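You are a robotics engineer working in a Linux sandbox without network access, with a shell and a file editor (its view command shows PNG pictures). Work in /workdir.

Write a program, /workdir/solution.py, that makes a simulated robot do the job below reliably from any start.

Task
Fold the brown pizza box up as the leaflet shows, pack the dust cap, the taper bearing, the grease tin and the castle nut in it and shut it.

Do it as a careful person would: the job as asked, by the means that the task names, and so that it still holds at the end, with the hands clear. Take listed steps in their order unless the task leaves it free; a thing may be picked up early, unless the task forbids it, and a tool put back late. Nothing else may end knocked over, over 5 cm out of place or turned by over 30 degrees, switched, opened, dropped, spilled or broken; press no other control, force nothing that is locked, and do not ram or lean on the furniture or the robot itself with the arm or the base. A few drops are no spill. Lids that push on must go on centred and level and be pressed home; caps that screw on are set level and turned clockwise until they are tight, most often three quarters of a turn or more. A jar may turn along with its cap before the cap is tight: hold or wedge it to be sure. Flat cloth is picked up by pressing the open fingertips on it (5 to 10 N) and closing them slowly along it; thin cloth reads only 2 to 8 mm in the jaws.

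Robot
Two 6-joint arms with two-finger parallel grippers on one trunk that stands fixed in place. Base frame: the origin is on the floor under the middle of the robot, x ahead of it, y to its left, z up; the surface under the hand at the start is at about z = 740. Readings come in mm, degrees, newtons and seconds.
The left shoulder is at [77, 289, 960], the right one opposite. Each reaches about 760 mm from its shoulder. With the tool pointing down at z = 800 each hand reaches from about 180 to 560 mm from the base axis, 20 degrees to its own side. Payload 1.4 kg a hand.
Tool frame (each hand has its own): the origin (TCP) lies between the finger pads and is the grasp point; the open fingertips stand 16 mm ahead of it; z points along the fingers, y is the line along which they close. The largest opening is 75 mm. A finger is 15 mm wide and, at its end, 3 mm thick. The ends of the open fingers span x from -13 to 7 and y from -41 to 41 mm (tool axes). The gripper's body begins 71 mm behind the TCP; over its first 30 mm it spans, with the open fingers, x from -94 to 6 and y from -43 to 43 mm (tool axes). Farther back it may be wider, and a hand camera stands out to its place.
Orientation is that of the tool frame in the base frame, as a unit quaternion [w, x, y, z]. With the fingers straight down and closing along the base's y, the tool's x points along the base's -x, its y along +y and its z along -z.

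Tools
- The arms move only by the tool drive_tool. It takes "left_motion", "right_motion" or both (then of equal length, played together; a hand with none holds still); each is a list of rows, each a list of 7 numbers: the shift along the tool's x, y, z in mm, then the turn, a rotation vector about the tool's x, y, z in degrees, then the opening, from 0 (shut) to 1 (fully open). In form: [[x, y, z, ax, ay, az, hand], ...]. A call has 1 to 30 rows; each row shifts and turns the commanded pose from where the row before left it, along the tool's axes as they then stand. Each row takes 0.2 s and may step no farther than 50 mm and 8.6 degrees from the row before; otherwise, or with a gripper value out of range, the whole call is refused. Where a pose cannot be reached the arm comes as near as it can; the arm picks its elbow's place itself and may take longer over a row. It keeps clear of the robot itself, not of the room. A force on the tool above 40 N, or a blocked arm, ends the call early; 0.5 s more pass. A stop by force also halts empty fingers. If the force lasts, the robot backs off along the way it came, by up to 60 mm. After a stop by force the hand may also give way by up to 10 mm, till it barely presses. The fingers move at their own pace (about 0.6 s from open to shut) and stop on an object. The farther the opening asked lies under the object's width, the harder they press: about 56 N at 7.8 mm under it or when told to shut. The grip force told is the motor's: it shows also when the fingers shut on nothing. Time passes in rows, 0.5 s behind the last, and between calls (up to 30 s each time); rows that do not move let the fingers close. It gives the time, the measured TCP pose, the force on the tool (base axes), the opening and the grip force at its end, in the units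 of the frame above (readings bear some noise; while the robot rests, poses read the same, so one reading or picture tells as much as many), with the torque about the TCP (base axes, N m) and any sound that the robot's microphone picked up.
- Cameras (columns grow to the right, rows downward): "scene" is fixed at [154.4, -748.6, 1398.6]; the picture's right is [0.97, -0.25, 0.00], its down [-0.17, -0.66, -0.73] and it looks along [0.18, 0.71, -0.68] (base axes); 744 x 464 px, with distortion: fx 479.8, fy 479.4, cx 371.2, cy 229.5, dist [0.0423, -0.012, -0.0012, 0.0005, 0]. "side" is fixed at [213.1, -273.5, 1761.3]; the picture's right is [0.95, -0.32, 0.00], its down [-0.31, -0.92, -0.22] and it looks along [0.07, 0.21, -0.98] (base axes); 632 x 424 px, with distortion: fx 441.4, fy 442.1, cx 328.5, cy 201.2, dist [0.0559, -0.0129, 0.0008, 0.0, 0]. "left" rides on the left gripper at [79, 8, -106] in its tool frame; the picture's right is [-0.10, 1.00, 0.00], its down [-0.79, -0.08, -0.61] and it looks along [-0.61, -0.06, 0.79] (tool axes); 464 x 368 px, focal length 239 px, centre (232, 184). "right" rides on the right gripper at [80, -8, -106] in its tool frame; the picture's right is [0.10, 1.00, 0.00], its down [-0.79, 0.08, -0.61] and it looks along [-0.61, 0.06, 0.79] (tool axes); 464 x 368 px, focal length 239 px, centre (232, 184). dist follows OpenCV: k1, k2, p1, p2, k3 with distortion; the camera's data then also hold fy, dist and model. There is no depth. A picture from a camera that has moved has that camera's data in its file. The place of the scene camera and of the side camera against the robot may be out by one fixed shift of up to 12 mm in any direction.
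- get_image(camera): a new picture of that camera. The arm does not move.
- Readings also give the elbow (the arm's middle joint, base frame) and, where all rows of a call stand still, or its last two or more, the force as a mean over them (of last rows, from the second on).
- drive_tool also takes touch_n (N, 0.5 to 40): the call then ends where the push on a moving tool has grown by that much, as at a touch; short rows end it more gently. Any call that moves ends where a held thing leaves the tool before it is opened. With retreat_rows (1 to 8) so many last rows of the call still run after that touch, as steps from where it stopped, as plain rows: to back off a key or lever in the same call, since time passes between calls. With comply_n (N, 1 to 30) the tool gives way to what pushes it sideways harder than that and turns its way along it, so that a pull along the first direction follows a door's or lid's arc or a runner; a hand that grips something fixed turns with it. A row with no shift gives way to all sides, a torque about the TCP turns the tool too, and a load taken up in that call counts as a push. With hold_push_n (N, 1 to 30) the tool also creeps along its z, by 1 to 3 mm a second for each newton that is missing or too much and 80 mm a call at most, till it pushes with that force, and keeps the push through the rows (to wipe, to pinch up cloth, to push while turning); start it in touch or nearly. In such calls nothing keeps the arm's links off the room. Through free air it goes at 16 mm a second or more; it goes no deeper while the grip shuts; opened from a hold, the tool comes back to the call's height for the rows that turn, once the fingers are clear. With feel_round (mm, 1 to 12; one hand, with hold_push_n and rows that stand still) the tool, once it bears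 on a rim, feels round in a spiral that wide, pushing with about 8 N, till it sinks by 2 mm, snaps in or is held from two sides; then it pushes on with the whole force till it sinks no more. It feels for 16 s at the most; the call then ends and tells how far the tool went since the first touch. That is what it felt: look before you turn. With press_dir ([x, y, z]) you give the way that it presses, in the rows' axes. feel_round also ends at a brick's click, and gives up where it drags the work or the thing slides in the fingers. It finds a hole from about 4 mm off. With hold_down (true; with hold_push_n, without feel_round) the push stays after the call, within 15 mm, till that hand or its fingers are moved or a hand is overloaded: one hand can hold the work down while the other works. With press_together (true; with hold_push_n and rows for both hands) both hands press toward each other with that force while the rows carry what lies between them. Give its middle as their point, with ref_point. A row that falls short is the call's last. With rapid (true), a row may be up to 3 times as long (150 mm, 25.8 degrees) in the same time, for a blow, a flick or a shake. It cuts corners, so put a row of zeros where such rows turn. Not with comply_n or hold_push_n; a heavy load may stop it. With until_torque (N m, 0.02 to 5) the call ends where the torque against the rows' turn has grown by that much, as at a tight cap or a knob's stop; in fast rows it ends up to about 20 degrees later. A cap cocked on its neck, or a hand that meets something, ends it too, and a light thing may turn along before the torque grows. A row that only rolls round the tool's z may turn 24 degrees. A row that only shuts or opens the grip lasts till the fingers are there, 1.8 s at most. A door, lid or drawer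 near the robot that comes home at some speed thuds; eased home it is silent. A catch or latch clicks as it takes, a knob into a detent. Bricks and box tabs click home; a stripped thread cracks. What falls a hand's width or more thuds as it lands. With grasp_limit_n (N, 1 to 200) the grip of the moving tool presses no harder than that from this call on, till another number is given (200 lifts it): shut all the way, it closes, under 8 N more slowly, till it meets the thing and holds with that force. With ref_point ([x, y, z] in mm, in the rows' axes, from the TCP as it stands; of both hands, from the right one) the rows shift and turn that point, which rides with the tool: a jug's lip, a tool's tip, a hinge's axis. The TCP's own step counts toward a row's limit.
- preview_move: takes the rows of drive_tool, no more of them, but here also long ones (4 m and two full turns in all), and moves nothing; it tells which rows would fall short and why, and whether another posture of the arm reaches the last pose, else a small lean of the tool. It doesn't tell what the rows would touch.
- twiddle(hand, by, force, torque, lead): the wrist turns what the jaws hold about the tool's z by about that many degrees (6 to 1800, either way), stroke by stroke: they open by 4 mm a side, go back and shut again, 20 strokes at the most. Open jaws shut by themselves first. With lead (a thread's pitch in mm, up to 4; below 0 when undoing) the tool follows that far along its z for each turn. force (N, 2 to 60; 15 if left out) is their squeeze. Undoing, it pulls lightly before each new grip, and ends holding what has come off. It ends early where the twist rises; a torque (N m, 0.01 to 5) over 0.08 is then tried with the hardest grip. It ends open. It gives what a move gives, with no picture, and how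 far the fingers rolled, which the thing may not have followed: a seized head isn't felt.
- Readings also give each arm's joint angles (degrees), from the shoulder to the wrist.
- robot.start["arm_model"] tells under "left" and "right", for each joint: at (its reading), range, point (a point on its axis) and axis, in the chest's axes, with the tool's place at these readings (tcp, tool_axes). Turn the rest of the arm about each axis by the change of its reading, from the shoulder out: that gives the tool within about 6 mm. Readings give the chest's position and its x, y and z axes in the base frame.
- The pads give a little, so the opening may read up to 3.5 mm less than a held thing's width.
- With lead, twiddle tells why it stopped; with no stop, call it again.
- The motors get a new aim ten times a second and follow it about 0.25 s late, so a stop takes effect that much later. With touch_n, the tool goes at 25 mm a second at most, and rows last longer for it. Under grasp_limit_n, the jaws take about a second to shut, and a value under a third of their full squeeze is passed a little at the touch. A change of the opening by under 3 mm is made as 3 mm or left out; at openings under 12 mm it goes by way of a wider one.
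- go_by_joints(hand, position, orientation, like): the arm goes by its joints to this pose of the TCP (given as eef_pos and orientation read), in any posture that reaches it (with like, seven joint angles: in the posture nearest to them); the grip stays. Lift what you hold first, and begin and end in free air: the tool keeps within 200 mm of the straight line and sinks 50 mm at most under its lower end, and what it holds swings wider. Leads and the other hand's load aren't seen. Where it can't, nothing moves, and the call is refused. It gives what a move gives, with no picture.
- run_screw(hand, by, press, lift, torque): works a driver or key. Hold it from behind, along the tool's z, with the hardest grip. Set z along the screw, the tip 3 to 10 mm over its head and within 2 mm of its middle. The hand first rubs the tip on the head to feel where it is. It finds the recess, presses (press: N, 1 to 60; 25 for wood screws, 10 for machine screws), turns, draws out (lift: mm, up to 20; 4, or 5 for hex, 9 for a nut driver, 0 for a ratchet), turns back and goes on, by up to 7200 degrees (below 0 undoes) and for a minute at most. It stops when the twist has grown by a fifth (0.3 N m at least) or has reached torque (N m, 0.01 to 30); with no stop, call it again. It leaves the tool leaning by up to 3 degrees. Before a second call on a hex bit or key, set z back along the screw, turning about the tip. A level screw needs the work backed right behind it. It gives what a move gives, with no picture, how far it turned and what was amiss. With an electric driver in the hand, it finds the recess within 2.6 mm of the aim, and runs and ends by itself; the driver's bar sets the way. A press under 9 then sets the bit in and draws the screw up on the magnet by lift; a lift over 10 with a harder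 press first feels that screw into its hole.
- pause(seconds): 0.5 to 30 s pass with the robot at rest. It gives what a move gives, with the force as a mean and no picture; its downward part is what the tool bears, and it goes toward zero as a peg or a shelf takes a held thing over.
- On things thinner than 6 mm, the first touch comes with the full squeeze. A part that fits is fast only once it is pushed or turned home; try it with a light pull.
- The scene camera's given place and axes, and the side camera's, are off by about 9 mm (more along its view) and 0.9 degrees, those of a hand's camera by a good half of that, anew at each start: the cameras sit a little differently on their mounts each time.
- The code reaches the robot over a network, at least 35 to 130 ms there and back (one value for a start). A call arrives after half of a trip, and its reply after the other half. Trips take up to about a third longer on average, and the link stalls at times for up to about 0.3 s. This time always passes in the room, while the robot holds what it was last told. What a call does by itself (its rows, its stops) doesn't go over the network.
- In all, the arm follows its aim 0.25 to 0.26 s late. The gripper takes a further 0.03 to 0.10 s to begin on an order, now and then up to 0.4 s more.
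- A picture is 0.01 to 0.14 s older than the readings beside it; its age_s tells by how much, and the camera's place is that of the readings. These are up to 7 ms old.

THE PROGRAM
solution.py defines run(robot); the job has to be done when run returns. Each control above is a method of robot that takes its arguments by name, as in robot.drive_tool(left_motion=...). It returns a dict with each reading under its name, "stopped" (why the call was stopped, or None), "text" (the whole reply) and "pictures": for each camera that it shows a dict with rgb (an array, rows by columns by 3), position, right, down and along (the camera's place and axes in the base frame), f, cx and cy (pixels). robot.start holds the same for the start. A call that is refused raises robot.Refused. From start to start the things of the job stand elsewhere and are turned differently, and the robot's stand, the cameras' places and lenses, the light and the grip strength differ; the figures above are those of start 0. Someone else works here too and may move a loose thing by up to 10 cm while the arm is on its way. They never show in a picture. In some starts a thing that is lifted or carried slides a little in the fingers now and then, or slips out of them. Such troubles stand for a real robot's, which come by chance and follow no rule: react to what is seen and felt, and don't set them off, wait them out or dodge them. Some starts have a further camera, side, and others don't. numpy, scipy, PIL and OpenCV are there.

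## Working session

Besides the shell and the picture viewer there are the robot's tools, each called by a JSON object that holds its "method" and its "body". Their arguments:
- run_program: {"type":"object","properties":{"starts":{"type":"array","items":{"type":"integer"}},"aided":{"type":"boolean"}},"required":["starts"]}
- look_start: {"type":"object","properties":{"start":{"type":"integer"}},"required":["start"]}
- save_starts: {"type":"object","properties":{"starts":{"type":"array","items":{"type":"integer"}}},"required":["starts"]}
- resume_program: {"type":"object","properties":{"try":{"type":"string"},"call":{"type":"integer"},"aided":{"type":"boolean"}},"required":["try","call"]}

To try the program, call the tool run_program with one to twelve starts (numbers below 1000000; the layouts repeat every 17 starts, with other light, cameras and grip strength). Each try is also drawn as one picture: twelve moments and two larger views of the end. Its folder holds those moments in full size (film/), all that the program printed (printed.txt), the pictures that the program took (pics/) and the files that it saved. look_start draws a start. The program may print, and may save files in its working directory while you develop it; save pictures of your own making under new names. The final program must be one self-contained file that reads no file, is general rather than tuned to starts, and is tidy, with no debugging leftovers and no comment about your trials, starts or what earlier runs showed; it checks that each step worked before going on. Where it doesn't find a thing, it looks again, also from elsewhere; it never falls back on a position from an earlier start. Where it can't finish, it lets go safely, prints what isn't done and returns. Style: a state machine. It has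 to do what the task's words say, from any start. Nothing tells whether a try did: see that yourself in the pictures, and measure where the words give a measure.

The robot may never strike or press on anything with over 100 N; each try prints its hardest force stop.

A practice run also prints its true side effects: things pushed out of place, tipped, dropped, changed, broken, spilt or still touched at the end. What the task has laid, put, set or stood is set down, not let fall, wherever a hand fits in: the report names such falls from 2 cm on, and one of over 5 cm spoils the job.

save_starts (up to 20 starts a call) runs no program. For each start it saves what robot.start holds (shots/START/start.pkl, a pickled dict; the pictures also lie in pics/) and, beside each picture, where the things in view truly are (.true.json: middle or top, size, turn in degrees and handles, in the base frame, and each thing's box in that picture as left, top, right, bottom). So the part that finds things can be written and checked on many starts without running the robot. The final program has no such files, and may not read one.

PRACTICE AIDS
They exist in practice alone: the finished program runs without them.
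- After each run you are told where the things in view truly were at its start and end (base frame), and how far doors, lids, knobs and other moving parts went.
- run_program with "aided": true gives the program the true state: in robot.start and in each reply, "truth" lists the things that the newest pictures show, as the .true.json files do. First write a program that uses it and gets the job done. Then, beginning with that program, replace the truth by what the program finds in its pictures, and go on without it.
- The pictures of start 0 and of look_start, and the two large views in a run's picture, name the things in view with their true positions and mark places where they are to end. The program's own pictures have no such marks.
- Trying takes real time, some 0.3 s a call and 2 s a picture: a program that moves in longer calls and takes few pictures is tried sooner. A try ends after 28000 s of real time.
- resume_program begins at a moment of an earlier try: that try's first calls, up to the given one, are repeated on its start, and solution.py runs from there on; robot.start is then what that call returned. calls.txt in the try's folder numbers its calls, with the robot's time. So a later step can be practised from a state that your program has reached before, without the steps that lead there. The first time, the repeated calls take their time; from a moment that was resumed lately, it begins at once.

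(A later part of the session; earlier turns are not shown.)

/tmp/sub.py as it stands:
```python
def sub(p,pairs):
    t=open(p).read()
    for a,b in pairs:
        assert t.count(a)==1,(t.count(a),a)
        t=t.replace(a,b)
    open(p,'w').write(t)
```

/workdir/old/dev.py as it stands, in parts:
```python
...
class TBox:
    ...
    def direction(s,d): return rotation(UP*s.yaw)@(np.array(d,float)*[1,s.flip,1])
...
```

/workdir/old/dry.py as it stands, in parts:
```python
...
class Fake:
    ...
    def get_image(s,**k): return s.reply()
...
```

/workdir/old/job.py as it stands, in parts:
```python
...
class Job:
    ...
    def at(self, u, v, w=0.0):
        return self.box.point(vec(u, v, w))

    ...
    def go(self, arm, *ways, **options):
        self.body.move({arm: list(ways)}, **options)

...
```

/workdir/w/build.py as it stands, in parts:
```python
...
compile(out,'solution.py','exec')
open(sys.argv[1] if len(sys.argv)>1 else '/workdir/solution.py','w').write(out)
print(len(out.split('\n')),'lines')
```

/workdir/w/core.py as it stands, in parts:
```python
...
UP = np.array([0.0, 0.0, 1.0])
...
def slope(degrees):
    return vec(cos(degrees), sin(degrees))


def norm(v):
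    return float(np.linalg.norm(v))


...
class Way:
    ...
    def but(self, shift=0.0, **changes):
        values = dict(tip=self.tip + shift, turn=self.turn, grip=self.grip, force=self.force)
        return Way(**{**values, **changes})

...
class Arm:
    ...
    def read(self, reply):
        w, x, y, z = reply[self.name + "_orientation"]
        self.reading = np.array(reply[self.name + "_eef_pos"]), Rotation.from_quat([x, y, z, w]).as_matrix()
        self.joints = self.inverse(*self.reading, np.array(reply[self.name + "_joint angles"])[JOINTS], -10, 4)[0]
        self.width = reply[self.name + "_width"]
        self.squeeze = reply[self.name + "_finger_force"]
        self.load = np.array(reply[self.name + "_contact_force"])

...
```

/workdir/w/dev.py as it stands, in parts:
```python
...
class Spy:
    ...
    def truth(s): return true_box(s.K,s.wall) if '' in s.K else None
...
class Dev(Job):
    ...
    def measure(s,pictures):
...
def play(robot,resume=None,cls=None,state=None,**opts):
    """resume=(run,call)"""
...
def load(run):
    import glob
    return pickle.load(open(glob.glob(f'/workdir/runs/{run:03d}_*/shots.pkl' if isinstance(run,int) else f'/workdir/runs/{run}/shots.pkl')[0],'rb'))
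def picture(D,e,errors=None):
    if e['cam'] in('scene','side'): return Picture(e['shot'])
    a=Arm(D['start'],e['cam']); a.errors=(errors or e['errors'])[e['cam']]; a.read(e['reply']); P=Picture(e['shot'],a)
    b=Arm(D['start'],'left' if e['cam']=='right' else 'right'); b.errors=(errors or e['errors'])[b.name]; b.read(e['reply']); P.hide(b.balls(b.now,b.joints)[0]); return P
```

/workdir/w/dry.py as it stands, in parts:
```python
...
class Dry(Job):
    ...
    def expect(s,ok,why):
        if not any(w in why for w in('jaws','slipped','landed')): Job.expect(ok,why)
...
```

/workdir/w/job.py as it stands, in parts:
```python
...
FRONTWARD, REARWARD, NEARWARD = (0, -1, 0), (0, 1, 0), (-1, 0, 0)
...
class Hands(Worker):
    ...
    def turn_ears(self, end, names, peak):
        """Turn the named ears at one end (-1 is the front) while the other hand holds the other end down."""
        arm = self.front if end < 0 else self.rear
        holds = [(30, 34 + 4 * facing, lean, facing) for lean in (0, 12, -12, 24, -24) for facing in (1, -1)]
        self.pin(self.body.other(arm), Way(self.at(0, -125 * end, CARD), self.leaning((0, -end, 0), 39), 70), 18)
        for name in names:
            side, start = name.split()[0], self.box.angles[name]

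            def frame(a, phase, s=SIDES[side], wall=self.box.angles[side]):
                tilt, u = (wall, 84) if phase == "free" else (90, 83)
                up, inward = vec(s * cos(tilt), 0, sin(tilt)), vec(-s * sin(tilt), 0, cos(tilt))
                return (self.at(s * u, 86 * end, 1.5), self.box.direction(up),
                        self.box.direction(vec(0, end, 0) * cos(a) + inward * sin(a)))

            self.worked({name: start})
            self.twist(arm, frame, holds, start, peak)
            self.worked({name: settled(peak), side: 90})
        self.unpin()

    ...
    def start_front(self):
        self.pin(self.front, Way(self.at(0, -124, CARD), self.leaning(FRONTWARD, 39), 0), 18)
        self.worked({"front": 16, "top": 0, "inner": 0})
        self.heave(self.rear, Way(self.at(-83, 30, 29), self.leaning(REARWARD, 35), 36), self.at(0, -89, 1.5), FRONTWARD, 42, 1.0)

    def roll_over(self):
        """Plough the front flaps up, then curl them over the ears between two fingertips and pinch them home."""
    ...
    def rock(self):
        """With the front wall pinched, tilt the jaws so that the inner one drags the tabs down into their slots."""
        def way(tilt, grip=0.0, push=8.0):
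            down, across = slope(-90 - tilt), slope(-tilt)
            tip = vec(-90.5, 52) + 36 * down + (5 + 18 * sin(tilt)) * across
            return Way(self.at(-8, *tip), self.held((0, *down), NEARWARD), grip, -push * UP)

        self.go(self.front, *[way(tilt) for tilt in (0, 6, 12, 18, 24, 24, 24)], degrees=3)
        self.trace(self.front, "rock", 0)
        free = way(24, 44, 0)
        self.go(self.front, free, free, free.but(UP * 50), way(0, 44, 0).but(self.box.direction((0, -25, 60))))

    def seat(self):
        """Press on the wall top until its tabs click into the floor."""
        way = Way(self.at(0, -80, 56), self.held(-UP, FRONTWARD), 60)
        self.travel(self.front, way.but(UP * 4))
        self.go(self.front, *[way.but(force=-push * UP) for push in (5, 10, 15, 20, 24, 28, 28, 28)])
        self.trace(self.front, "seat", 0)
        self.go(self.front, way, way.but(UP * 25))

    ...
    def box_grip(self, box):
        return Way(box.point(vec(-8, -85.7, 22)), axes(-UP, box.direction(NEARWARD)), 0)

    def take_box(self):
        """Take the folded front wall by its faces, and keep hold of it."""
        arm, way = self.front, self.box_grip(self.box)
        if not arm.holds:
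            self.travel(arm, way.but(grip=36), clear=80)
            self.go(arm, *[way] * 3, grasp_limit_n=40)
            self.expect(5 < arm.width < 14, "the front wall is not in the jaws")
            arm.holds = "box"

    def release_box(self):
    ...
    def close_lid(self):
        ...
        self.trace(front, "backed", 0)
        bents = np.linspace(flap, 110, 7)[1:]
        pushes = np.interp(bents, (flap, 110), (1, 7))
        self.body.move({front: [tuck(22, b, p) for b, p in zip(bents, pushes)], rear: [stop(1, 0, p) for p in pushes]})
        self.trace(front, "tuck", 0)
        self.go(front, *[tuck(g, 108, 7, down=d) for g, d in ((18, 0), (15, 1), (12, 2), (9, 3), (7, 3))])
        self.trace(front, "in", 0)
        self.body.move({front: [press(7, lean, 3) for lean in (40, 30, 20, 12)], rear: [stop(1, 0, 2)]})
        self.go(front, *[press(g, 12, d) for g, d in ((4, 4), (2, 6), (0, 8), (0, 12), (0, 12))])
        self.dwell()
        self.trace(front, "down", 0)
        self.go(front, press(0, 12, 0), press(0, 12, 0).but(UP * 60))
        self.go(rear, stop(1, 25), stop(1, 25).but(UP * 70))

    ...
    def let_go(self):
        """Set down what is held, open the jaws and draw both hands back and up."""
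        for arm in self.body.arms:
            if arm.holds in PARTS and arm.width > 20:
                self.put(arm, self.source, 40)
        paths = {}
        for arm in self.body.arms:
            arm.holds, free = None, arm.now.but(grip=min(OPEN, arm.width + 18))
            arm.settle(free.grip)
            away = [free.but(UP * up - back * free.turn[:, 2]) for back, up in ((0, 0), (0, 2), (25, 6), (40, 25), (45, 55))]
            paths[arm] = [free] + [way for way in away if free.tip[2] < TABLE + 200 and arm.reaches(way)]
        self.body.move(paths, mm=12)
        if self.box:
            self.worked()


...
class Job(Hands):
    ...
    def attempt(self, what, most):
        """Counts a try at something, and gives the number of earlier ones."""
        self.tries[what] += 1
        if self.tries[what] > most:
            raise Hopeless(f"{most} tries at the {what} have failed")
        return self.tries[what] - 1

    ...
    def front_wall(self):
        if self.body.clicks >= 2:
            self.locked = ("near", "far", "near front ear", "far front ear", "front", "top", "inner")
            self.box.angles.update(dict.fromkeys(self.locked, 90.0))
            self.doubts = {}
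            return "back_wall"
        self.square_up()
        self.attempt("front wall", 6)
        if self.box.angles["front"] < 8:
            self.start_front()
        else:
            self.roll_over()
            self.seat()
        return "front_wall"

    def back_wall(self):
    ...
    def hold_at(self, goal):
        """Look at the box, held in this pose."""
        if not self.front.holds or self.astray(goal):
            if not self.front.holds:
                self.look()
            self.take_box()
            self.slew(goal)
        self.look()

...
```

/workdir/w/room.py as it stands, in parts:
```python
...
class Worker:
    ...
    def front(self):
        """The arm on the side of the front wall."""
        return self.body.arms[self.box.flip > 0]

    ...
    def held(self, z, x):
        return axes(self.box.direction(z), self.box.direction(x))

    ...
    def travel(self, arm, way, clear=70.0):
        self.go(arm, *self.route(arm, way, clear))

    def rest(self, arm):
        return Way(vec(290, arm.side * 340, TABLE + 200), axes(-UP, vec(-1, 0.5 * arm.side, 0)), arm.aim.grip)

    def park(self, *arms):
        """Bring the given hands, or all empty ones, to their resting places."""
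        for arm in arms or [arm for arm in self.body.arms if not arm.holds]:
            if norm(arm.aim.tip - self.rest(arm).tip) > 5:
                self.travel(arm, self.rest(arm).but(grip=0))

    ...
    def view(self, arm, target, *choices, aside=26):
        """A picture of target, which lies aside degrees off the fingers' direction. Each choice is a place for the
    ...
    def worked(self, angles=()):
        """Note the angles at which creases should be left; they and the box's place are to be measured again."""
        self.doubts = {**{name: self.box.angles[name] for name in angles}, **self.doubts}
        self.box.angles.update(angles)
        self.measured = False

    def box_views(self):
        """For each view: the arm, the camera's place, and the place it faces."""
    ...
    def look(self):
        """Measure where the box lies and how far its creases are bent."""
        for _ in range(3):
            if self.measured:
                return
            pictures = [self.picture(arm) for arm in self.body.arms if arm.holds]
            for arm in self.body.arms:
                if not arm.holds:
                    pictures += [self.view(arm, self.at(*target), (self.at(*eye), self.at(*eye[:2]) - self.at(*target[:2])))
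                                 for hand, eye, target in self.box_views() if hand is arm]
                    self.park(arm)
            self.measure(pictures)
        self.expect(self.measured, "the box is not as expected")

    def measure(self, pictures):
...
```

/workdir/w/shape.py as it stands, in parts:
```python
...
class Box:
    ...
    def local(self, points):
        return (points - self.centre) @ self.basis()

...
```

{"method": "run_program", "body": {"starts": [19,18,21,23], "aided": true}}

```text
start 19: the program ran to its end; ended at 1454 s after 612 calls; force stops 0; side effects: none; picture: runs/074_start19/film.png
truly, at the start (base frame, mm): brown pizza box middle [309.0, 12.0, 741.0], turned 7.0 degrees; dust cap middle [199.0, -262.0, 749.0], turned -176.0 degrees; brown pizza box inside top [309.0, 13.0, 743.0], turned 7.0 degrees; taper bearing middle [291.0, -305.0, 749.0], turned -65.0 degrees; grease tin middle [279.0, 434.0, 749.0], turned 55.0 degrees; castle nut middle [410.0, 352.0, 749.0], turned 17.0 degrees; brown pizza box front wall middle [322.0, -102.0, 741.0], turned to -0.0 degrees (shut 90.0, open 0.0); brown pizza box wall top middle [326.0, -131.0, 741.0], turned to -0.0 degrees (shut 90.0, open 0.0); brown pizza box inner wall middle [329.0, -159.0, 741.0], turned to -0.0 degrees (shut 90.0, open 0.0); brown pizza box left front ear middle [214.0, -115.0, 741.0], turned to -0.0 degrees (shut 90.0, open 0.0); brown pizza box right front ear middle [431.0, -90.0, 741.0], turned to -0.0 degrees (shut 90.0, open 0.0); brown pizza box back wall middle [295.0, 126.0, 741.0], turned to -0.0 degrees (shut 90.0, open 0.0); brown pizza box left side middle [200.0, -1.0, 741.0], turned to 0.0 degrees (shut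 90.0, open 0.0); brown pizza box right side middle [418.0, 25.0, 741.0], turned to 0.0 degrees (shut 90.0, open 0.0); brown pizza box lid middle [283.0, 234.0, 741.0], turned to 0.0 degrees (shut 90.0, open 0.0); brown pizza box right back ear middle [404.0, 138.0, 741.0], turned to 0.0 degrees (shut 90.0, open 0.0)
truly, at the end (base frame, mm): brown pizza box middle [390.0, -54.0, 741.0], turned -2.0 degrees; dust cap middle [424.0, -90.0, 752.0], turned -41.0 degrees; brown pizza box inside top [391.0, -52.0, 743.0], turned -2.0 degrees; taper bearing middle [360.0, -84.0, 752.0], turned -87.0 degrees; grease tin middle [423.0, -16.0, 753.0], turned -139.0 degrees; brown pizza box wall top middle [388.0, -140.0, 792.0], turned to 91.0 degrees (shut 90.0, open 0.0); brown pizza box left front ear middle [333.0, -138.0, 767.0], turned to 89.6 degrees (shut 90.0, open 0.0); brown pizza box front wall middle [388.0, -143.0, 767.0], turned to 89.4 degrees (shut 90.0, open 0.0); brown pizza box inner wall middle [388.0, -136.0, 767.0], turned to 88.2 degrees (shut 90.0, open 0.0); brown pizza box lid flap middle [388.0, -132.0, 766.0], turned to 85.7 degrees (shut 90.0, open 0.0); brown pizza box right front ear middle [443.0, -141.0, 767.0], turned to 89.6 degrees (shut 90.0, open 0.0); brown pizza box left side middle [307.0, -52.0, 767.0], turned to 90.1 degrees (shut 90.0, open 0.0); brown pizza box left lid wing middle [311.0, -47.0, 770.0], turned to 90.7 degrees (shut 90.0, open 0.0); brown pizza box lid middle [391.0, -47.0, 790.0], turned to 94.1 degrees (shut 90.0, open 0.0); brown pizza box left back ear middle [337.0, 34.0, 767.0], turned to 89.5 degrees (shut 90.0, open 0.0); brown pizza box right lid wing middle [469.0, -52.0, 770.0], turned to 91.6 degrees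 (shut 90.0, open 0.0)
truly, parts that move: brown pizza box front wall turns from 90 (shut) to 0 (open) degrees: -0 at the start, -0.5 to 90.6 on the way, 89.4 at the end; brown pizza box wall top turns from 90 (shut) to 0 (open) degrees: -0 at the start, -0 to 98.3 on the way, 91 at the end; brown pizza box inner wall turns from 90 (shut) to 0 (open) degrees: -0 at the start, -0 to 100.7 on the way, 88.2 at the end; brown pizza box left front ear turns from 90 (shut) to 0 (open) degrees: -0 at the start, -75.7 to 151.5 on the way, 89.6 at the end; brown pizza box right front ear turns from 90 (shut) to 0 (open) degrees: -0 at the start, -75.4 to 152.3 on the way, 89.6 at the end; brown pizza box back wall turns from 90 (shut) to 0 (open) degrees: -0 at the start, -2.2 to 90.5 on the way, 87.6 at the end; brown pizza box left side turns from 90 (shut) to 0 (open) degrees: 0 at the start, 0 to 160.1 on the way, 90.1 at the end; brown pizza box right side turns from 90 (shut) to 0 (open) degrees: 0 at the start, 0 to 160 on the way, 90.1 at the end

#0 finding t0 cal20 edge 170 foot 564 cap-4,2 bea1,3 tin-0,1 nut-0,-1 
#75 clearing t137 nut0,1 cap2,3 bea-3,2 
#118 placing t212 [129 307 6 6] [154 366 -54 1] cal40 
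#197 sides t371 rolled10(14 w63 F26) [215 N9] [251 N94 nf-41 nb-41] [271 F18] [306 F94 ff-41 fb-41] 
#306 ears t597 [341 N90 nf88 F90 ff88+3] [376 N90 nb88 F90 fb88] 
#376 front_wall t840 [396 W13 T1+2 I-0-4] >heard: click, click 
#416 back_wall t958 [426 368 -57 2] [447 B40 L17 fl-15] 
#447 wings t1037 [462 B36 L17 fw92] [477 B35-2 L17+2 nw92] 
#477 flap t1135 [486 387 -62 -1] [500 B8 L15 fl63] 
#501 packing t1200 cap1,2 bea-1,3 tin4,3 nut3,1 [572 389 -60 -2] 
#572 shutting t1342 [598 e4,1,0.2 B88 L94-6 fl86 nb90-4] pressed(52 w50 F1) [612 e3,2,0.3 B88 L94-4 nb90-4] 
end #612 t1454 cpu122

start 18: the program ran to its end; ended at 1508 s after 662 calls; force stops 0; side effects: none; picture: runs/074_start18/film.png
truly, at the start (base frame, mm): brown pizza box middle [509.0, 107.0, 741.0], turned -22.0 degrees; dust cap middle [426.0, -381.0, 749.0], turned 60.0 degrees; brown pizza box inside top [510.0, 108.0, 743.0], turned -22.0 degrees; taper bearing middle [372.0, -290.0, 749.0], turned -95.0 degrees; grease tin middle [276.0, 409.0, 749.0], turned -59.0 degrees; castle nut middle [406.0, 390.0, 749.0], turned 60.0 degrees; brown pizza box left side middle [408.0, 148.0, 741.0], turned to 0.0 degrees (shut 90.0, open 0.0); brown pizza box inner wall middle [444.0, -53.0, 741.0], turned to -0.0 degrees (shut 90.0, open 0.0); brown pizza box left back ear middle [451.0, 254.0, 741.0], turned to 0.0 degrees (shut 90.0, open 0.0); brown pizza box left front ear middle [364.0, 42.0, 741.0], turned to -0.0 degrees (shut 90.0, open 0.0); brown pizza box wall top middle [455.0, -26.0, 741.0], turned to -0.0 degrees (shut 90.0, open 0.0); brown pizza box front wall middle [466.0, 0.0, 741.0], turned to -0.0 degrees (shut 90.0, open 0.0); brown pizza box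 left lid wing middle [504.0, 355.0, 741.0], turned to 0.0 degrees (shut 90.0, open 0.0); brown pizza box back wall middle [553.0, 213.0, 741.0], turned to -0.0 degrees (shut 90.0, open 0.0); brown pizza box right front ear middle [567.0, -41.0, 741.0], turned to -0.0 degrees (shut 90.0, open 0.0); brown pizza box lid middle [594.0, 314.0, 741.0], turned to 0.0 degrees (shut 90.0, open 0.0)
truly, at the end (base frame, mm): brown pizza box middle [396.0, -66.0, 741.0], turned -4.0 degrees; dust cap middle [425.0, -104.0, 752.0], turned -168.0 degrees; brown pizza box inside top [397.0, -65.0, 743.0], turned -4.0 degrees; taper bearing middle [364.0, -100.0, 752.0], turned -71.0 degrees; castle nut middle [364.0, -28.0, 752.0], turned -14.0 degrees; brown pizza box wall top middle [391.0, -152.0, 793.0], turned to 87.2 degrees (shut 90.0, open 0.0); brown pizza box left front ear middle [336.0, -149.0, 767.0], turned to 89.6 degrees (shut 90.0, open 0.0); brown pizza box front wall middle [391.0, -155.0, 767.0], turned to 89.4 degrees (shut 90.0, open 0.0); brown pizza box inner wall middle [391.0, -148.0, 768.0], turned to 92.0 degrees (shut 90.0, open 0.0); brown pizza box lid flap middle [392.0, -144.0, 766.0], turned to 85.4 degrees (shut 90.0, open 0.0); brown pizza box right front ear middle [446.0, -156.0, 767.0], turned to 89.6 degrees (shut 90.0, open 0.0); brown pizza box left side middle [313.0, -61.0, 767.0], turned to 90.0 degrees (shut 90.0, open 0.0); brown pizza box left lid wing middle [317.0, -57.0, 770.0], turned to 89.9 degrees (shut 90.0, open 0.0); brown pizza box lid middle [397.0, -59.0, 790.0], turned to 94.3 degrees (shut 90.0, open 0.0); brown pizza box left back ear middle [347.0, 23.0, 767.0], turned to 89.5 degrees (shut 90.0, open 0.0); brown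 pizza box right side middle [480.0, -72.0, 767.0], turned to 90.1 degrees (shut 90.0, open 0.0)
truly, parts that move: brown pizza box left side turns from 90 (shut) to 0 (open) degrees: 0 at the start, 0 to 159.3 on the way, 90 at the end; brown pizza box inner wall turns from 90 (shut) to 0 (open) degrees: -0 at the start, -0 to 105.1 on the way, 92 at the end; brown pizza box left back ear turns from 90 (shut) to 0 (open) degrees: 0 at the start, -73.3 to 152.7 on the way, 89.5 at the end; brown pizza box left front ear turns from 90 (shut) to 0 (open) degrees: -0 at the start, -73.4 to 151.5 on the way, 89.6 at the end; brown pizza box wall top turns from 90 (shut) to 0 (open) degrees: -0 at the start, -0 to 98.2 on the way, 87.2 at the end; brown pizza box front wall turns from 90 (shut) to 0 (open) degrees: -0 at the start, -1 to 90.6 on the way, 89.4 at the end; brown pizza box left lid wing turns from 90 (shut) to 0 (open) degrees: 0 at the start, -0.7 to 155.3 on the way, 89.9 at the end; brown pizza box back wall turns from 90 (shut) to 0 (open) degrees: -0 at the start, -2.2 to 90.5 on the way, 87.7 at the end

#0 finding t0 cal20 edge 254 foot 720 cap2,5 bea3,3 tin-6,-2 nut-3,-2 
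#75 clearing t134 nut-3,1 cap1,1 bea1,1 
!clearing: stopped in row 5 (right hand): the held thing left the tool bea-0,2 
#154 placing t254 [164 501 105 -22] [184 397 -31 -4] [207 383 -51 0] cal40 
#250 sides t449 rolled11(13 w60 F25) [267 N9] [302 N93 nf-40 nb-40] [322 F17] [357 F94 ff-41 fb-41] 
#357 ears t669 [392 N90 nf88 F91 ff88+3] [427 N91 nb88 F90 fb86] 
#427 front_wall t912 [448 W14] >heard: click, click 
#467 back_wall t1027 [477 386 -53 0] [498 e4,1,0.5 B34 L26] 
#498 wings t1105 [513 e4,0,-0.1 B34 L25 fw92] [528 e4,-0,0.8 B35-3 L24+3 nw90] 
#528 flap t1199 [537 391 -64 -2 e3,-2,0.8] [551 L24 fl61-2] 
#552 packing t1263 cap2,2 bea3,1 tin-6,2 nut-2,2 [622 392 -63 -3] 
#622 shutting t1399 [648 e3,0,0.7 B88 L94-2 fl85+5 nb90-4 fb90-4] pressed(53 w50 F1) [662 e3,1,0.8 B88 L94-4 fl85+5 nb90-4 fb90-5] 
end #662 t1508 cpu125

start 21: the program ran to its end; ended at 1317 s after 579 calls; force stops 4, the hardest at 50 N; side effects: none; picture: runs/074_start21/film.png
truly, at the start (base frame, mm): brown pizza box middle [456.0, -7.0, 741.0], turned -154.0 degrees; dust cap middle [431.0, -377.0, 749.0], turned -32.0 degrees; brown pizza box inside top [457.0, -8.0, 743.0], turned -154.0 degrees; taper bearing middle [329.0, -306.0, 749.0], turned -135.0 degrees; grease tin middle [431.0, 392.0, 749.0], turned -56.0 degrees; castle nut middle [329.0, 240.0, 749.0], turned 177.0 degrees; brown pizza box right back ear middle [407.0, -157.0, 741.0], turned to 0.0 degrees (shut 90.0, open 0.0); brown pizza box right side middle [357.0, -55.0, 741.0], turned to 0.0 degrees (shut 90.0, open 0.0); brown pizza box right lid wing middle [466.0, -255.0, 741.0], turned to 0.0 degrees (shut 90.0, open 0.0); brown pizza box back wall middle [506.0, -110.0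, 741.0], turned to -0.0 degrees (shut 90.0, open 0.0); brown pizza box right front ear middle [307.0, 49.0, 741.0], turned to -0.0 degrees (shut 90.0, open 0.0); brown pizza box lid middle [554.0, -209.0, 741.0], turned to 0.0 degrees (shut 90.0, open 0.0); brown pizza box inner wall middle [381.0, 148.0, 741.0], turned to 0.0 degrees (shut 90.0, open 0.0); brown pizza box wall top middle [393.0, 123.0, 741.0], turned to -0.0 degrees (shut 90.0, open 0.0); brown pizza box front wall middle [406.0, 97.0, 741.0], turned to -0.0 degrees (shut 90.0, open 0.0); brown pizza box left back ear middle [604.0, -62.0, 741.0], turned to 0.0 degrees (shut 90.0, open 0.0)
truly, at the end (base frame, mm): brown pizza box middle [362.0, 57.0, 742.0], turned 179.0 degrees; dust cap middle [349.0, -413.0, 749.0], turned -42.0 degrees; brown pizza box inside top [362.0, 56.0, 743.0], turned 179.0 degrees; taper bearing middle [316.0, -500.0, 749.0], turned -170.0 degrees; grease tin middle [431.0, 392.0, 749.0], turned -56.0 degrees; castle nut middle [332.0, 413.0, 749.0], turned -149.0 degrees; brown pizza box lid flap middle [358.0, -272.0, 742.0], turned to 0.1 degrees (shut 90.0, open 0.0); brown pizza box wall top middle [363.0, 143.0, 794.0], turned to 69.9 degrees (shut 90.0, open 0.0); brown pizza box right front ear middle [308.0, 144.0, 767.0], turned to 89.6 degrees (shut 90.0, open 0.0); brown pizza box right lid wing middle [260.0, -169.0, 742.0], turned to 0.1 degrees (shut 90.0, open 0.0); brown pizza box front wall middle [363.0, 147.0, 767.0], turned to 89.6 degrees (shut 90.0, open 0.0); brown pizza box inner wall middle [363.0, 138.0, 770.0], turned to 106.1 degrees (shut 90.0, open 0.0); brown pizza box lid middle [359.0, -167.0, 741.0], turned to 0.0 degrees (shut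 90.0, open 0.0); brown pizza box left front ear middle [417.0, 143.0, 767.0], turned to 89.6 degrees (shut 90.0, open 0.0); brown pizza box left lid wing middle [459.0, -171.0, 742.0], turned to 1.3 degrees (shut 90.0, open 0.0); brown pizza box right side middle [278.0, 58.0, 767.0], turned to 90.0 degrees (shut 90.0, open 0.0)
truly, parts that move: brown pizza box right back ear turns from 90 (shut) to 0 (open) degrees: 0 at the start, -74.3 to 152.5 on the way, 81.3 at the end; brown pizza box right side turns from 90 (shut) to 0 (open) degrees: 0 at the start, 0 to 159.6 on the way, 90 at the end; brown pizza box right lid wing turns from 90 (shut) to 0 (open) degrees: 0 at the start, 0 to 0.1 on the way, 0.1 at the end; brown pizza box back wall turns from 90 (shut) to 0 (open) degrees: -0 at the start, -2.1 to 14.3 on the way, -0 at the end; brown pizza box right front ear turns from 90 (shut) to 0 (open) degrees: -0 at the start, -74.4 to 151.8 on the way, 89.6 at the end; brown pizza box lid turns from 90 (shut) to 0 (open) degrees: 0 at the start, 0 to 0.2 on the way, 0 at the end; brown pizza box inner wall turns from 90 (shut) to 0 (open) degrees: 0 at the start, 0 to 109.3 on the way, 106.1 at the end; brown pizza box wall top turns from 90 (shut) to 0 (open) degrees: -0 at the start, -0 to 98.1 on the way, 69.9 at the end

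#0 finding t0 cal20 edge 272 foot 678 cap0,1 bea-3,-1 tin4,2 nut-0,1 
#75 clearing t136 cap1,2 bea-1,2 nut-1,1 
#118 placing t207 [128 468 3 27] [152 401 46 8] [173 385 56 2] cal39 
#216 sides t413 rolled11(18 w64 F25) [233 N10+2] [269 N93 nf-40 nb-40] [290 F18] [325 F93 ff-39 fb-39] [348 383 61 1] 
#348 ears t681 [383 N90 nf88 F90 ff88+3] [417 N90 nb88 F91 fb85] 
#417 front_wall t918 [439 W13 I-0-4] [468 W90+2 T70-18 I108-18] 
!front_wall: stopped in row 3 (left hand):  at 50 N [484 W90+2 T70-18 I108-18] 
!front_wall: stopped in row 18 (left hand):  at 46 N [499 380 69 0 T70-18 I108-18] 
!front_wall: stopped in row 18 (left hand):  at 45 N [514 376 73 0 T70-18 I107-17] 
!front_wall: stopped in row 17 (left hand):  at 45 N [529 375 75 0 T70-18 I107-17] [553 375 74 0 T70-17 I107-16] [576 375 66 0 T70-16 I106-14 nf90-4] 
!front_wall: 6 tries at the front wall have failed 
!Not done: roll the front wall over, fold the back wall up, fold the wings in, fold the flap in, pack the parts, shut the lid. 
end #579 t1317 cpu103

start 23: the program ran to its end; ended at 1533 s after 647 calls; force stops 0; side effects: none; picture: runs/074_start23/film.png
truly, at the start (base frame, mm): brown pizza box middle [416.0, -185.0, 741.0], turned 19.0 degrees; dust cap middle [338.0, -495.0, 749.0], turned -120.0 degrees; brown pizza box inside top [416.0, -183.0, 743.0], turned 19.0 degrees; taper bearing middle [653.0, -376.0, 749.0], turned -35.0 degrees; grease tin middle [288.0, 312.0, 749.0], turned 45.0 degrees; castle nut middle [299.0, 388.0, 749.0], turned -168.0 degrees; brown pizza box left lid wing middle [249.0, -1.0, 741.0], turned to 0.0 degrees (shut 90.0, open 0.0); brown pizza box lid flap middle [311.0, 127.0, 741.0], turned to 0.0 degrees (shut 90.0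, open 0.0); brown pizza box lid middle [344.0, 28.0, 741.0], turned to 0.0 degrees (shut 90.0, open 0.0); brown pizza box left side middle [313.0, -220.0, 741.0], turned to 0.0 degrees (shut 90.0, open 0.0); brown pizza box left front ear middle [350.0, -329.0, 741.0], turned to -0.0 degrees (shut 90.0, open 0.0); brown pizza box left back ear middle [276.0, -112.0, 741.0], turned to 0.0 degrees (shut 90.0, open 0.0); brown pizza box right lid wing middle [437.0, 63.0, 741.0], turned to 0.0 degrees (shut 90.0, open 0.0); brown pizza box back wall middle [380.0, -76.0, 741.0], turned to -0.0 degrees (shut 90.0, open 0.0); brown pizza box front wall middle [453.0, -293.0, 741.0], turned to -0.0 degrees (shut 90.0, open 0.0); brown pizza box wall top middle [463.0, -321.0, 741.0], turned to -0.0 degrees (shut 90.0, open 0.0)
truly, at the end (base frame, mm): brown pizza box middle [385.0, -61.0, 741.0], turned -3.0 degrees; brown pizza box inside top [385.0, -60.0, 743.0], turned -3.0 degrees; taper bearing middle [352.0, -89.0, 752.0], turned 8.0 degrees; grease tin middle [420.0, -25.0, 753.0], turned -136.0 degrees; brown pizza box wall top middle [380.0, -147.0, 792.0], turned to 93.3 degrees (shut 90.0, open 0.0); brown pizza box left front ear middle [326.0, -144.0, 767.0], turned to 89.6 degrees (shut 90.0, open 0.0); brown pizza box front wall middle [380.0, -150.0, 767.0], turned to 89.5 degrees (shut 90.0, open 0.0); brown pizza box inner wall middle [380.0, -143.0, 767.0], turned to 85.8 degrees (shut 90.0, open 0.0); brown pizza box lid flap middle [381.0, -139.0, 771.0], turned to 87.0 degrees (shut 90.0, open 0.0); brown pizza box right front ear middle [434.0, -150.0, 767.0], turned to 89.6 degrees (shut 90.0, open 0.0); brown pizza box left side middle [301.0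, -56.0, 767.0], turned to 90.4 degrees (shut 90.0, open 0.0); brown pizza box left lid wing middle [305.0, -53.0, 772.0], turned to 88.9 degrees (shut 90.0, open 0.0); brown pizza box lid middle [385.0, -54.0, 792.0], turned to 92.7 degrees (shut 90.0, open 0.0); brown pizza box left back ear middle [335.0, 28.0, 767.0], turned to 89.5 degrees (shut 90.0, open 0.0); brown pizza box back wall middle [390.0, 29.0, 767.0], turned to 87.5 degrees (shut 90.0, open 0.0); brown pizza box right lid wing middle [464.0, -62.0, 772.0], turned to 90.8 degrees (shut 90.0, open 0.0)
truly, parts that move: brown pizza box left lid wing turns from 90 (shut) to 0 (open) degrees: 0 at the start, 0 to 154.4 on the way, 88.9 at the end; brown pizza box lid flap turns from 90 (shut) to 0 (open) degrees: 0 at the start, -17.7 to 112 on the way, 87 at the end; brown pizza box lid turns from 90 (shut) to 0 (open) degrees: 0 at the start, -1 to 92.7 on the way, 92.7 at the end; brown pizza box left side turns from 90 (shut) to 0 (open) degrees: 0 at the start, 0 to 160.1 on the way, 90.4 at the end; brown pizza box left front ear turns from 90 (shut) to 0 (open) degrees: -0 at the start, -75.7 to 151.4 on the way, 89.6 at the end; brown pizza box left back ear turns from 90 (shut) to 0 (open) degrees: 0 at the start, -75.7 to 151.8 on the way, 89.5 at the end; brown pizza box right lid wing turns from 90 (shut) to 0 (open) degrees: 0 at the start, 0 to 158.1 on the way, 90.8 at the end; brown pizza box back wall turns from 90 (shut) to 0 (open) degrees: -0 at the start, -2.2 to 90.5 on the way, 87.5 at the end

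#0 finding t0 cal20 edge 218 foot 642 cap2,2 bea2,3 tin-3,2 nut-5,0 
#75 clearing t134 tin-3,1 bea1,-1 
#104 placing t184 [114 422 -183 19] [135 393 -92 6] [155 384 -71 2] [176 381 -65 1] cal40 
#219 sides t430 rolled0(10 w35 F17) [236 N9] [272 N94 nf-41 nb-41] [293 F16] [328 F93 ff-40 fb-40] 
#328 ears t656 [363 N90 nf88+3 F90 ff88+2] [397 N91 nb88 F91 fb89] 
#397 front_wall t898 [418 W13] >heard: click, click 
#438 back_wall t1016 [448 382 -62 1 T95-5 I85+5] [469 T95-5 B40 L17] 
#469 wings t1094 [484 T95-5 B36 L17 fw92] [499 T94-4 B36 L18 nw90] 
#499 flap t1192 [508 391 -59 -2 T94-4] [522 T94-4 B8 L16 fl63] 
#523 packing t1257 cap3,2 bea3,1 tin-1,4 nut-3,3 [593 392 -57 -3 e3,0,0.3 I86+4] 
#593 shutting t1394 [619 I86+4 B87 L90 fl89+12 nb90-4] pressed(52 w50 F2) 
!shutting: left hand out of reach, approached as far as the arm can: row 14 (row 14: the arm would meet the other arm; short by 5.0 mm and 1.0 degrees) 
!shutting: left hand out of reach, approached as far as the arm can: row 7 (row 7: the arm would meet the other arm; short by 10.0 mm and 4.0 degrees) 
!shutting: left hand out of reach, approached as far as the arm can: row 7 (row 7: the arm would meet the other arm; short by 12.0 mm and 5.0 degrees) 
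!shutting: left hand out of reach, approached as far as the arm can: row 7 (row 7: the arm would meet the other arm; short by 9.0 mm and 3.0 degrees) [647 I86+4 B88 L93-3 fl87+14 nb90-4] 
end #647 t1533 cpu126
```

```bash
cd /workdir; cat > solution.py <<'E'
import sys; sys.path.insert(0,'/workdir/w')
from dev import *
class X(Dev):
    def ang(s,tag=''):
        s.robot.get_image(camera=s.front.name); K=s.robot.K; a=s.front; T=s.robot.truth()
        print(f"{tag} {K['front wall']['now']:.0f}/{K['wall top']['now']:.0f}/{K['inner wall']['now']:.0f}{'' if 'inner wall' in s.robot.fresh else '?'} w{a.width:.1f} s{a.squeeze:.0f} F{a.load[2]:.0f} tip{s.box.local(a.now.tip)[1:].round()} z{T.centre[2]:.0f}",end='; ')
    def trace(s,arm,tag='',x=0):
        if tag in('pinch','seat'): s.ang(tag)
    def rock(s,tilts=(0,12,24),push=8.,depth=36,**k):
        def way(tilt, grip=0.0, push=push):
            down, across = slope(-90 - tilt), slope(-tilt)
            tip = vec(-90.5, 52) + depth * down + (5 + 18 * sin(tilt)) * across
            return Way(s.at(-8, *tip), s.held((0, *down), NEARWARD), grip, -push * UP)
        for t in tilts:
            s.go(s.front,way(t),way(t),degrees=3,**k); s.ang(f'r{t}')
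        free = way(tilts[-1], 44, 0)
        s.go(s.front, free, free, free.but(UP * 50), way(0, 44, 0).but(s.box.direction((0, -25, 60)))); s.ang('free')
    def front_wall(s):
        s.roll_over(); s.seat()
        for sq,tilts,push in ((15,(0,12,24),8),(25,(0,-10,12,24),8),(56,(0,12,24,32),12)):
            if s.body.clicks>=2: break
            s.worked(); s.look(); print('\nV',sq)
            w=s.box_grip(s.box).but(-6*UP); s.travel(s.front,w.but(grip=36),80); s.go(s.front,w,w,w,grasp_limit_n=sq); s.ang('grip')
            s.rock(tilts,push); s.seat()
        return 'done'
def run(robot): play(robot,resume=('074_start21',439),cls=X)
E
```

```text
(no output)
```

{"method": "resume_program", "body": {"try": "074_start21", "call": 439, "aided": true}}

```text
start 21: the program ran to its end; ended at 1032 s after 28 calls; force stops 0; side effects: none; picture: runs/075_start21/film.png
truly, at the start (base frame, mm): brown pizza box middle [456.0, -7.0, 741.0], turned -154.0 degrees; dust cap middle [431.0, -377.0, 749.0], turned -32.0 degrees; brown pizza box inside top [457.0, -8.0, 743.0], turned -154.0 degrees; taper bearing middle [329.0, -306.0, 749.0], turned -135.0 degrees; grease tin middle [431.0, 392.0, 749.0], turned -56.0 degrees; castle nut middle [329.0, 240.0, 749.0], turned 177.0 degrees; brown pizza box right back ear middle [407.0, -157.0, 741.0], turned to 0.0 degrees (shut 90.0, open 0.0); brown pizza box right side middle [357.0, -55.0, 741.0], turned to 0.0 degrees (shut 90.0, open 0.0); brown pizza box right lid wing middle [466.0, -255.0, 741.0], turned to 0.0 degrees (shut 90.0, open 0.0); brown pizza box back wall middle [506.0, -110.0, 741.0], turned to -0.0 degrees (shut 90.0, open 0.0); brown pizza box right front ear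 middle [307.0, 49.0, 741.0], turned to -0.0 degrees (shut 90.0, open 0.0); brown pizza box lid middle [554.0, -209.0, 741.0], turned to 0.0 degrees (shut 90.0, open 0.0); brown pizza box inner wall middle [381.0, 148.0, 741.0], turned to 0.0 degrees (shut 90.0, open 0.0); brown pizza box wall top middle [393.0, 123.0, 741.0], turned to -0.0 degrees (shut 90.0, open 0.0); brown pizza box front wall middle [406.0, 97.0, 741.0], turned to -0.0 degrees (shut 90.0, open 0.0); brown pizza box left back ear middle [604.0, -62.0, 741.0], turned to 0.0 degrees (shut 90.0, open 0.0)
truly, at the end (base frame, mm): brown pizza box middle [370.0, 56.0, 742.0], turned 179.0 degrees; dust cap middle [349.0, -413.0, 749.0], turned -42.0 degrees; brown pizza box inside top [370.0, 55.0, 743.0], turned 179.0 degrees; taper bearing middle [316.0, -500.0, 749.0], turned -170.0 degrees; grease tin middle [431.0, 392.0, 749.0], turned -56.0 degrees; castle nut middle [332.0, 413.0, 749.0], turned -149.0 degrees; brown pizza box lid flap middle [364.0, -273.0, 742.0], turned to 0.0 degrees (shut 90.0, open 0.0); brown pizza box wall top middle [371.0, 142.0, 792.0], turned to 92.2 degrees (shut 90.0, open 0.0); brown pizza box right front ear middle [316.0, 143.0, 767.0], turned to 89.6 degrees (shut 90.0, open 0.0); brown pizza box right lid wing middle [266.0, -170.0, 742.0], turned to 0.1 degrees (shut 90.0, open 0.0); brown pizza box front wall middle [371.0, 146.0, 767.0], turned to 89.5 degrees (shut 90.0, open 0.0); brown pizza box inner wall middle [371.0, 138.0, 767.0], turned to 87.0 degrees (shut 90.0, open 0.0); brown pizza box lid middle [366.0, -168.0, 741.0], turned to 0.0 degrees (shut 90.0, open 0.0); brown pizza box left front ear middle [426.0, 141.0, 767.0], turned to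 89.6 degrees (shut 90.0, open 0.0); brown pizza box left lid wing middle [465.0, -173.0, 742.0], turned to 1.3 degrees (shut 90.0, open 0.0); brown pizza box right side middle [286.0, 58.0, 767.0], turned to 90.0 degrees (shut 90.0, open 0.0)
truly, parts that move: brown pizza box right back ear turns from 90 (shut) to 0 (open) degrees: 0 at the start, -74.3 to 152.5 on the way, 88.3 at the end; brown pizza box right side turns from 90 (shut) to 0 (open) degrees: 0 at the start, 0 to 159.6 on the way, 90 at the end; brown pizza box right lid wing turns from 90 (shut) to 0 (open) degrees: 0 at the start, 0 to 0.1 on the way, 0.1 at the end; brown pizza box back wall turns from 90 (shut) to 0 (open) degrees: -0 at the start, -2.1 to 14.3 on the way, -0 at the end; brown pizza box right front ear turns from 90 (shut) to 0 (open) degrees: -0 at the start, -74.4 to 151.8 on the way, 89.6 at the end; brown pizza box lid turns from 90 (shut) to 0 (open) degrees: 0 at the start, 0 to 0.2 on the way, 0 at the end; brown pizza box inner wall turns from 90 (shut) to 0 (open) degrees: 0 at the start, 0 to 104.4 on the way, 87 at the end; brown pizza box wall top turns from 90 (shut) to 0 (open) degrees: -0 at the start, -0 to 98.4 on the way, 92.2 at the end

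#439 front_wall t975 pinch 89/89/73 w17.9 s38 F0 tip[-82.  23.] z740; r0 89/88/75 w17.4 s35 F19 tip[-83.  21.] z740; r12 91/82/81 w20.2 s50 F19 tip[-82.  20.] z740; r24 90/76/104 w17.6 s39 F25 tip[-92.  23.] z740; >heard: click, click free 90/80/99 w44.5 s0 F-2 tip[-112.   74.] z740; seat 90/92/87 w60.2 s0 F19 tip[-81.  51.] z740; 
end #467 t1032 cpu0
```

```bash
cd /workdir; python3 - <<'E'
t=open('/workdir/solution.py').read()
t=t.replace("{K['front wall']['now']:.0f}/{K['wall top']['now']:.0f}/{K['inner wall']['now']:.0f}","{K['front wall']['now']:.1f}/{K['wall top']['now']:.1f}/{K['inner wall']['now']:.1f}").replace(" tip{s.box.local(a.now.tip)[1:].round()} z{T.centre[2]:.0f}","")
t=t.replace("        s.roll_over(); s.seat()\n","        s.ang('start')\n").replace("((15,(0,12,24),8),(25,(0,-10,12,24),8),(56,(0,12,24,32),12))","((40,(0,-14,0,8,16,24),8),(20,(0,12,24),8),(56,(0,12,24,32),12))")
t=t.replace("s.box_grip(s.box).but(-6*UP)","s.box_grip(s.box)").replace("439","468")
open('/workdir/solution.py','w').write(t)
E
```

```text
(no output)
```

{"method": "resume_program", "body": {"try": "074_start21", "call": 468, "aided": true}}

```text
start 21: the program ran to its end; ended at 1107 s after 33 calls; force stops 0; side effects: none; picture: runs/076_start21/film.png
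truly, at the start (base frame, mm): brown pizza box middle [456.0, -7.0, 741.0], turned -154.0 degrees; dust cap middle [431.0, -377.0, 749.0], turned -32.0 degrees; brown pizza box inside top [457.0, -8.0, 743.0], turned -154.0 degrees; taper bearing middle [329.0, -306.0, 749.0], turned -135.0 degrees; grease tin middle [431.0, 392.0, 749.0], turned -56.0 degrees; castle nut middle [329.0, 240.0, 749.0], turned 177.0 degrees; brown pizza box right back ear middle [407.0, -157.0, 741.0], turned to 0.0 degrees (shut 90.0, open 0.0); brown pizza box right side middle [357.0, -55.0, 741.0], turned to 0.0 degrees (shut 90.0, open 0.0); brown pizza box right lid wing middle [466.0, -255.0, 741.0], turned to 0.0 degrees (shut 90.0, open 0.0); brown pizza box back wall middle [506.0, -110.0, 741.0], turned to -0.0 degrees (shut 90.0, open 0.0); brown pizza box right front ear middle [307.0, 49.0, 741.0], turned to -0.0 degrees (shut 90.0, open 0.0); brown pizza box lid middle [554.0, -209.0, 741.0], turned to 0.0 degrees (shut 90.0, open 0.0); brown pizza box inner wall middle [381.0, 148.0, 741.0], turned to 0.0 degrees (shut 90.0, open 0.0); brown pizza box wall top middle [393.0, 123.0, 741.0], turned to -0.0 degrees (shut 90.0, open 0.0); brown pizza box front wall middle [406.0, 97.0, 741.0], turned to -0.0 degrees (shut 90.0, open 0.0); brown pizza box left back ear middle [604.0, -62.0, 741.0], turned to 0.0 degrees (shut 90.0, open 0.0)
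truly, at the end (base frame, mm): brown pizza box middle [369.0, 57.0, 742.0], turned 179.0 degrees; dust cap middle [349.0, -413.0, 749.0], turned -42.0 degrees; brown pizza box inside top [369.0, 55.0, 743.0], turned 179.0 degrees; taper bearing middle [316.0, -500.0, 749.0], turned -170.0 degrees; grease tin middle [431.0, 392.0, 749.0], turned -56.0 degrees; castle nut middle [332.0, 413.0, 749.0], turned -149.0 degrees; brown pizza box lid flap middle [362.0, -272.0, 742.0], turned to 0.0 degrees (shut 90.0, open 0.0); brown pizza box wall top middle [371.0, 143.0, 792.0], turned to 90.8 degrees (shut 90.0, open 0.0); brown pizza box right front ear middle [316.0, 144.0, 767.0], turned to 89.6 degrees (shut 90.0, open 0.0); brown pizza box right lid wing middle [265.0, -168.0, 742.0], turned to 0.1 degrees (shut 90.0, open 0.0); brown pizza box front wall middle [371.0, 146.0, 767.0], turned to 89.5 degrees (shut 90.0, open 0.0); brown pizza box inner wall middle [371.0, 139.0, 767.0], turned to 88.4 degrees (shut 90.0, open 0.0); brown pizza box lid middle [364.0, -167.0, 741.0], turned to 0.0 degrees (shut 90.0, open 0.0); brown pizza box left front ear middle [425.0, 142.0, 767.0], turned to 89.6 degrees (shut 90.0, open 0.0); brown pizza box left lid wing middle [463.0, -173.0, 742.0], turned to 1.3 degrees (shut 90.0, open 0.0); brown pizza box right side middle [285.0, 59.0, 767.0], turned to 90.1 degrees (shut 90.0, open 0.0)
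truly, parts that move: brown pizza box right back ear turns from 90 (shut) to 0 (open) degrees: 0 at the start, 0 to 88.3 on the way, 88.1 at the end; brown pizza box right side turns from 90 (shut) to 0 (open) degrees: 0 at the start, 0 to 90.1 on the way, 90.1 at the end; brown pizza box right lid wing turns from 90 (shut) to 0 (open) degrees: 0 at the start, 0 to 0.1 on the way, 0.1 at the end; brown pizza box back wall turns from 90 (shut) to 0 (open) degrees: -0 at the start, -0.3 to 0.1 on the way, -0 at the end; brown pizza box right front ear turns from 90 (shut) to 0 (open) degrees: -0 at the start, -0 to 90.2 on the way, 89.6 at the end; brown pizza box lid turns from 90 (shut) to 0 (open) degrees: 0 at the start, 0 to 0.1 on the way, 0 at the end; brown pizza box inner wall turns from 90 (shut) to 0 (open) degrees: 0 at the start, 0 to 110 on the way, 88.4 at the end; brown pizza box wall top turns from 90 (shut) to 0 (open) degrees: -0 at the start, -0 to 98.1 on the way, 90.8 at the end

#468 front_wall t1054 start 89.8/69.9/108.3 w0.0 s1 F-0; [479 382 65 0 T70-18 I108-18] 
V 40
grip 90.0/70.1/110.0 w8.7 s39 F2; r0 90.0/70.3/109.8 w8.7 s39 F22; r-14 90.0/70.5/109.6 w8.7 s38 F22; r0 90.0/70.9/109.2 w8.7 s39 F18; >heard: click, click r8 90.5/79.7/100.7 w10.4 s49 F19; r16 90.5/93.2/87.4 w14.3 s53 F21; r24 90.5/93.9/86.7 w17.6 s53 F23; free 89.4/90.8/88.4 w44.2 s0 F-1; seat 89.5/90.8/88.4 w59.9 s0 F16; 
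end #501 t1107 cpu1
```

```bash
cd /workdir; export OMP_NUM_THREADS=1 OPENBLAS_NUM_THREADS=1; cp /tmp/sub.py w/sub.py; cat > /tmp/e.py <<'E'
exec(open('/workdir/w/sub.py').read())
sub('/workdir/w/job.py',[
('''        """With the front wall pinched, tilt the jaws so that the inner one drags the tabs down into their slots."""
''','''        """With the front wall pinched, tilt the jaws to and fro: that first frees the tabs where they jam on the
        floor, and once the wall is pinched flat, the inner jaw drags them down into their slots."""
'''),
('''        self.go(self.front, *[way(tilt) for tilt in (0, 6, 12, 18, 24, 24, 24)], degrees=3)
        self.trace(self.front, "rock", 0)
        free = way(24, 44, 0)
        self.go(self.front, free, free, free.but(UP * 50), way(0, 44, 0).but(self.box.direction((0, -25, 60))))
''','''        arm = self.front
        for more in (True, True, True, False):
            flat = arm.width < 12
            self.trace(arm, "rock", 0)
            self.go(arm, *[way(tilt) for tilt in (0, 6, 12, 18, 24, 24, 24)], degrees=2)
            if flat or self.body.clicks >= 2 or not more:
                break
            self.go(arm, *[way(tilt, push=3) for tilt in (16, 8, 0, -6, -12, -12, 0, 0)], degrees=3)
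        free = way(24, 44, 0)
        self.go(arm, free, free, free.but(UP * 50), way(0, 44, 0).but(self.box.direction((0, -25, 60))))
'''),
('''    def seat(self):''','''    def pinch_front(self):
        way = self.box_grip(self.box)
        self.travel(self.front, way.but(grip=44), clear=80)
        self.go(self.front, *[way] * 4, grasp_limit_n=40)
        self.expect(5 < self.front.width < 24, "the front wall is not in the jaws")

    def seat(self):'''),
('''        arm, way = self.front, self.box_grip(self.box)
        if not arm.holds:
            self.travel(arm, way.but(grip=36), clear=80)
            self.go(arm, *[way] * 3, grasp_limit_n=40)
            self.expect(5 < arm.width < 14, "the front wall is not in the jaws")
            arm.holds = "box"
''','''        if not self.front.holds:
            self.pinch_front()
            self.front.holds = "box"
'''),
('''        self.attempt("front wall", 6)
        if self.box.angles["front"] < 8:
            self.start_front()
        else:
            self.roll_over()
            self.seat()
        return "front_wall"
''','''        self.attempt("front wall", 8)
        wall, curl = self.box.angles["front"], self.box.angles["top"] + self.box.angles["inner"]
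        if wall < 8:
            self.start_front()
            return "front_wall"
        if wall > 80 and curl > 128:
            self.worked({"front": 90, "top": 90, "inner": 90})
            self.pinch_front()
            self.rock()
        else:
            self.roll_over()
        self.seat()
        return "front_wall"
'''),
('((4, 4), (2, 6), (0, 8), (0, 12), (0, 12))','((4, 4), (2, 6), (1, 8), (1, 9), (1, 9))'),
])
sub('/workdir/w/room.py',[
('''            for arm in self.body.arms:
                if not arm.holds:
                    pictures += [self.view''','''            for arm in self.body.arms:
                if not arm.holds:
                    self.park(*[other for other in self.body.arms if other is not arm and not other.holds] or [arm])
                    pictures += [self.view'''),
])
t=open('/workdir/w/room.py').read()
a=t.index('            pictures = [self.picture(arm) for arm in self.body.arms if arm.holds]'); b=t.index('            self.measure(pictures)')
t=t[:a]+'''            pictures = [self.picture(arm) for arm in self.body.arms if arm.holds]
            free = sorted((arm for arm in self.body.arms if not arm.holds), key=self.resting)
            for other in free[1:]:
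                self.park(other)
            for arm in free:
                pictures += [self.view(arm, self.at(*target), (self.at(*eye), self.at(*eye[:2]) - self.at(*target[:2])))
                             for hand, eye, target in self.box_views() if hand is arm]
                self.park(arm)
'''+t[b:]
t=t.replace('''    def park(self, *arms):''','''    def resting(self, arm):
        return norm(arm.aim.tip - self.rest(arm).tip) < 5

    def park(self, *arms):''').replace("if norm(arm.aim.tip - self.rest(arm).tip) > 5:","if not self.resting(arm):")
open('/workdir/w/room.py','w').write(t)
E
python3 /tmp/e.py; (python3 w/dry.py 5 8 > /tmp/a.txt 2>&1 &  python3 w/dry.py 4 12 > /tmp/b.txt 2>&1; wait); cat /tmp/a.txt /tmp/b.txt
cat > solution.py <<'E'
import sys; sys.path.insert(0,'/workdir/w')
from dev import *
def run(robot): play(robot,verbose=('rock',))
E
```

```text
5 t 1230 calls 454 pics 89 cpu 30 {'heave gap': -2, 'rock gap': -2} ['dust cap', 'taper bearing', 'castle nut']
8 t 1226 calls 454 pics 89 cpu 30 {'heave gap': -2, 'rock gap': -2} ['dust cap', 'taper bearing', 'castle nut']
4 t 1258 calls 468 pics 90 cpu 30 {'heave gap': -2, 'rock gap': -2} ['dust cap', 'taper bearing', 'grease tin', 'castle nut']
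12 t 1223 calls 454 pics 89 cpu 29 {'park lee': 0, 'heave gap': -2, 'rock gap': -2} ['dust cap', 'taper bearing', 'castle nut']
```

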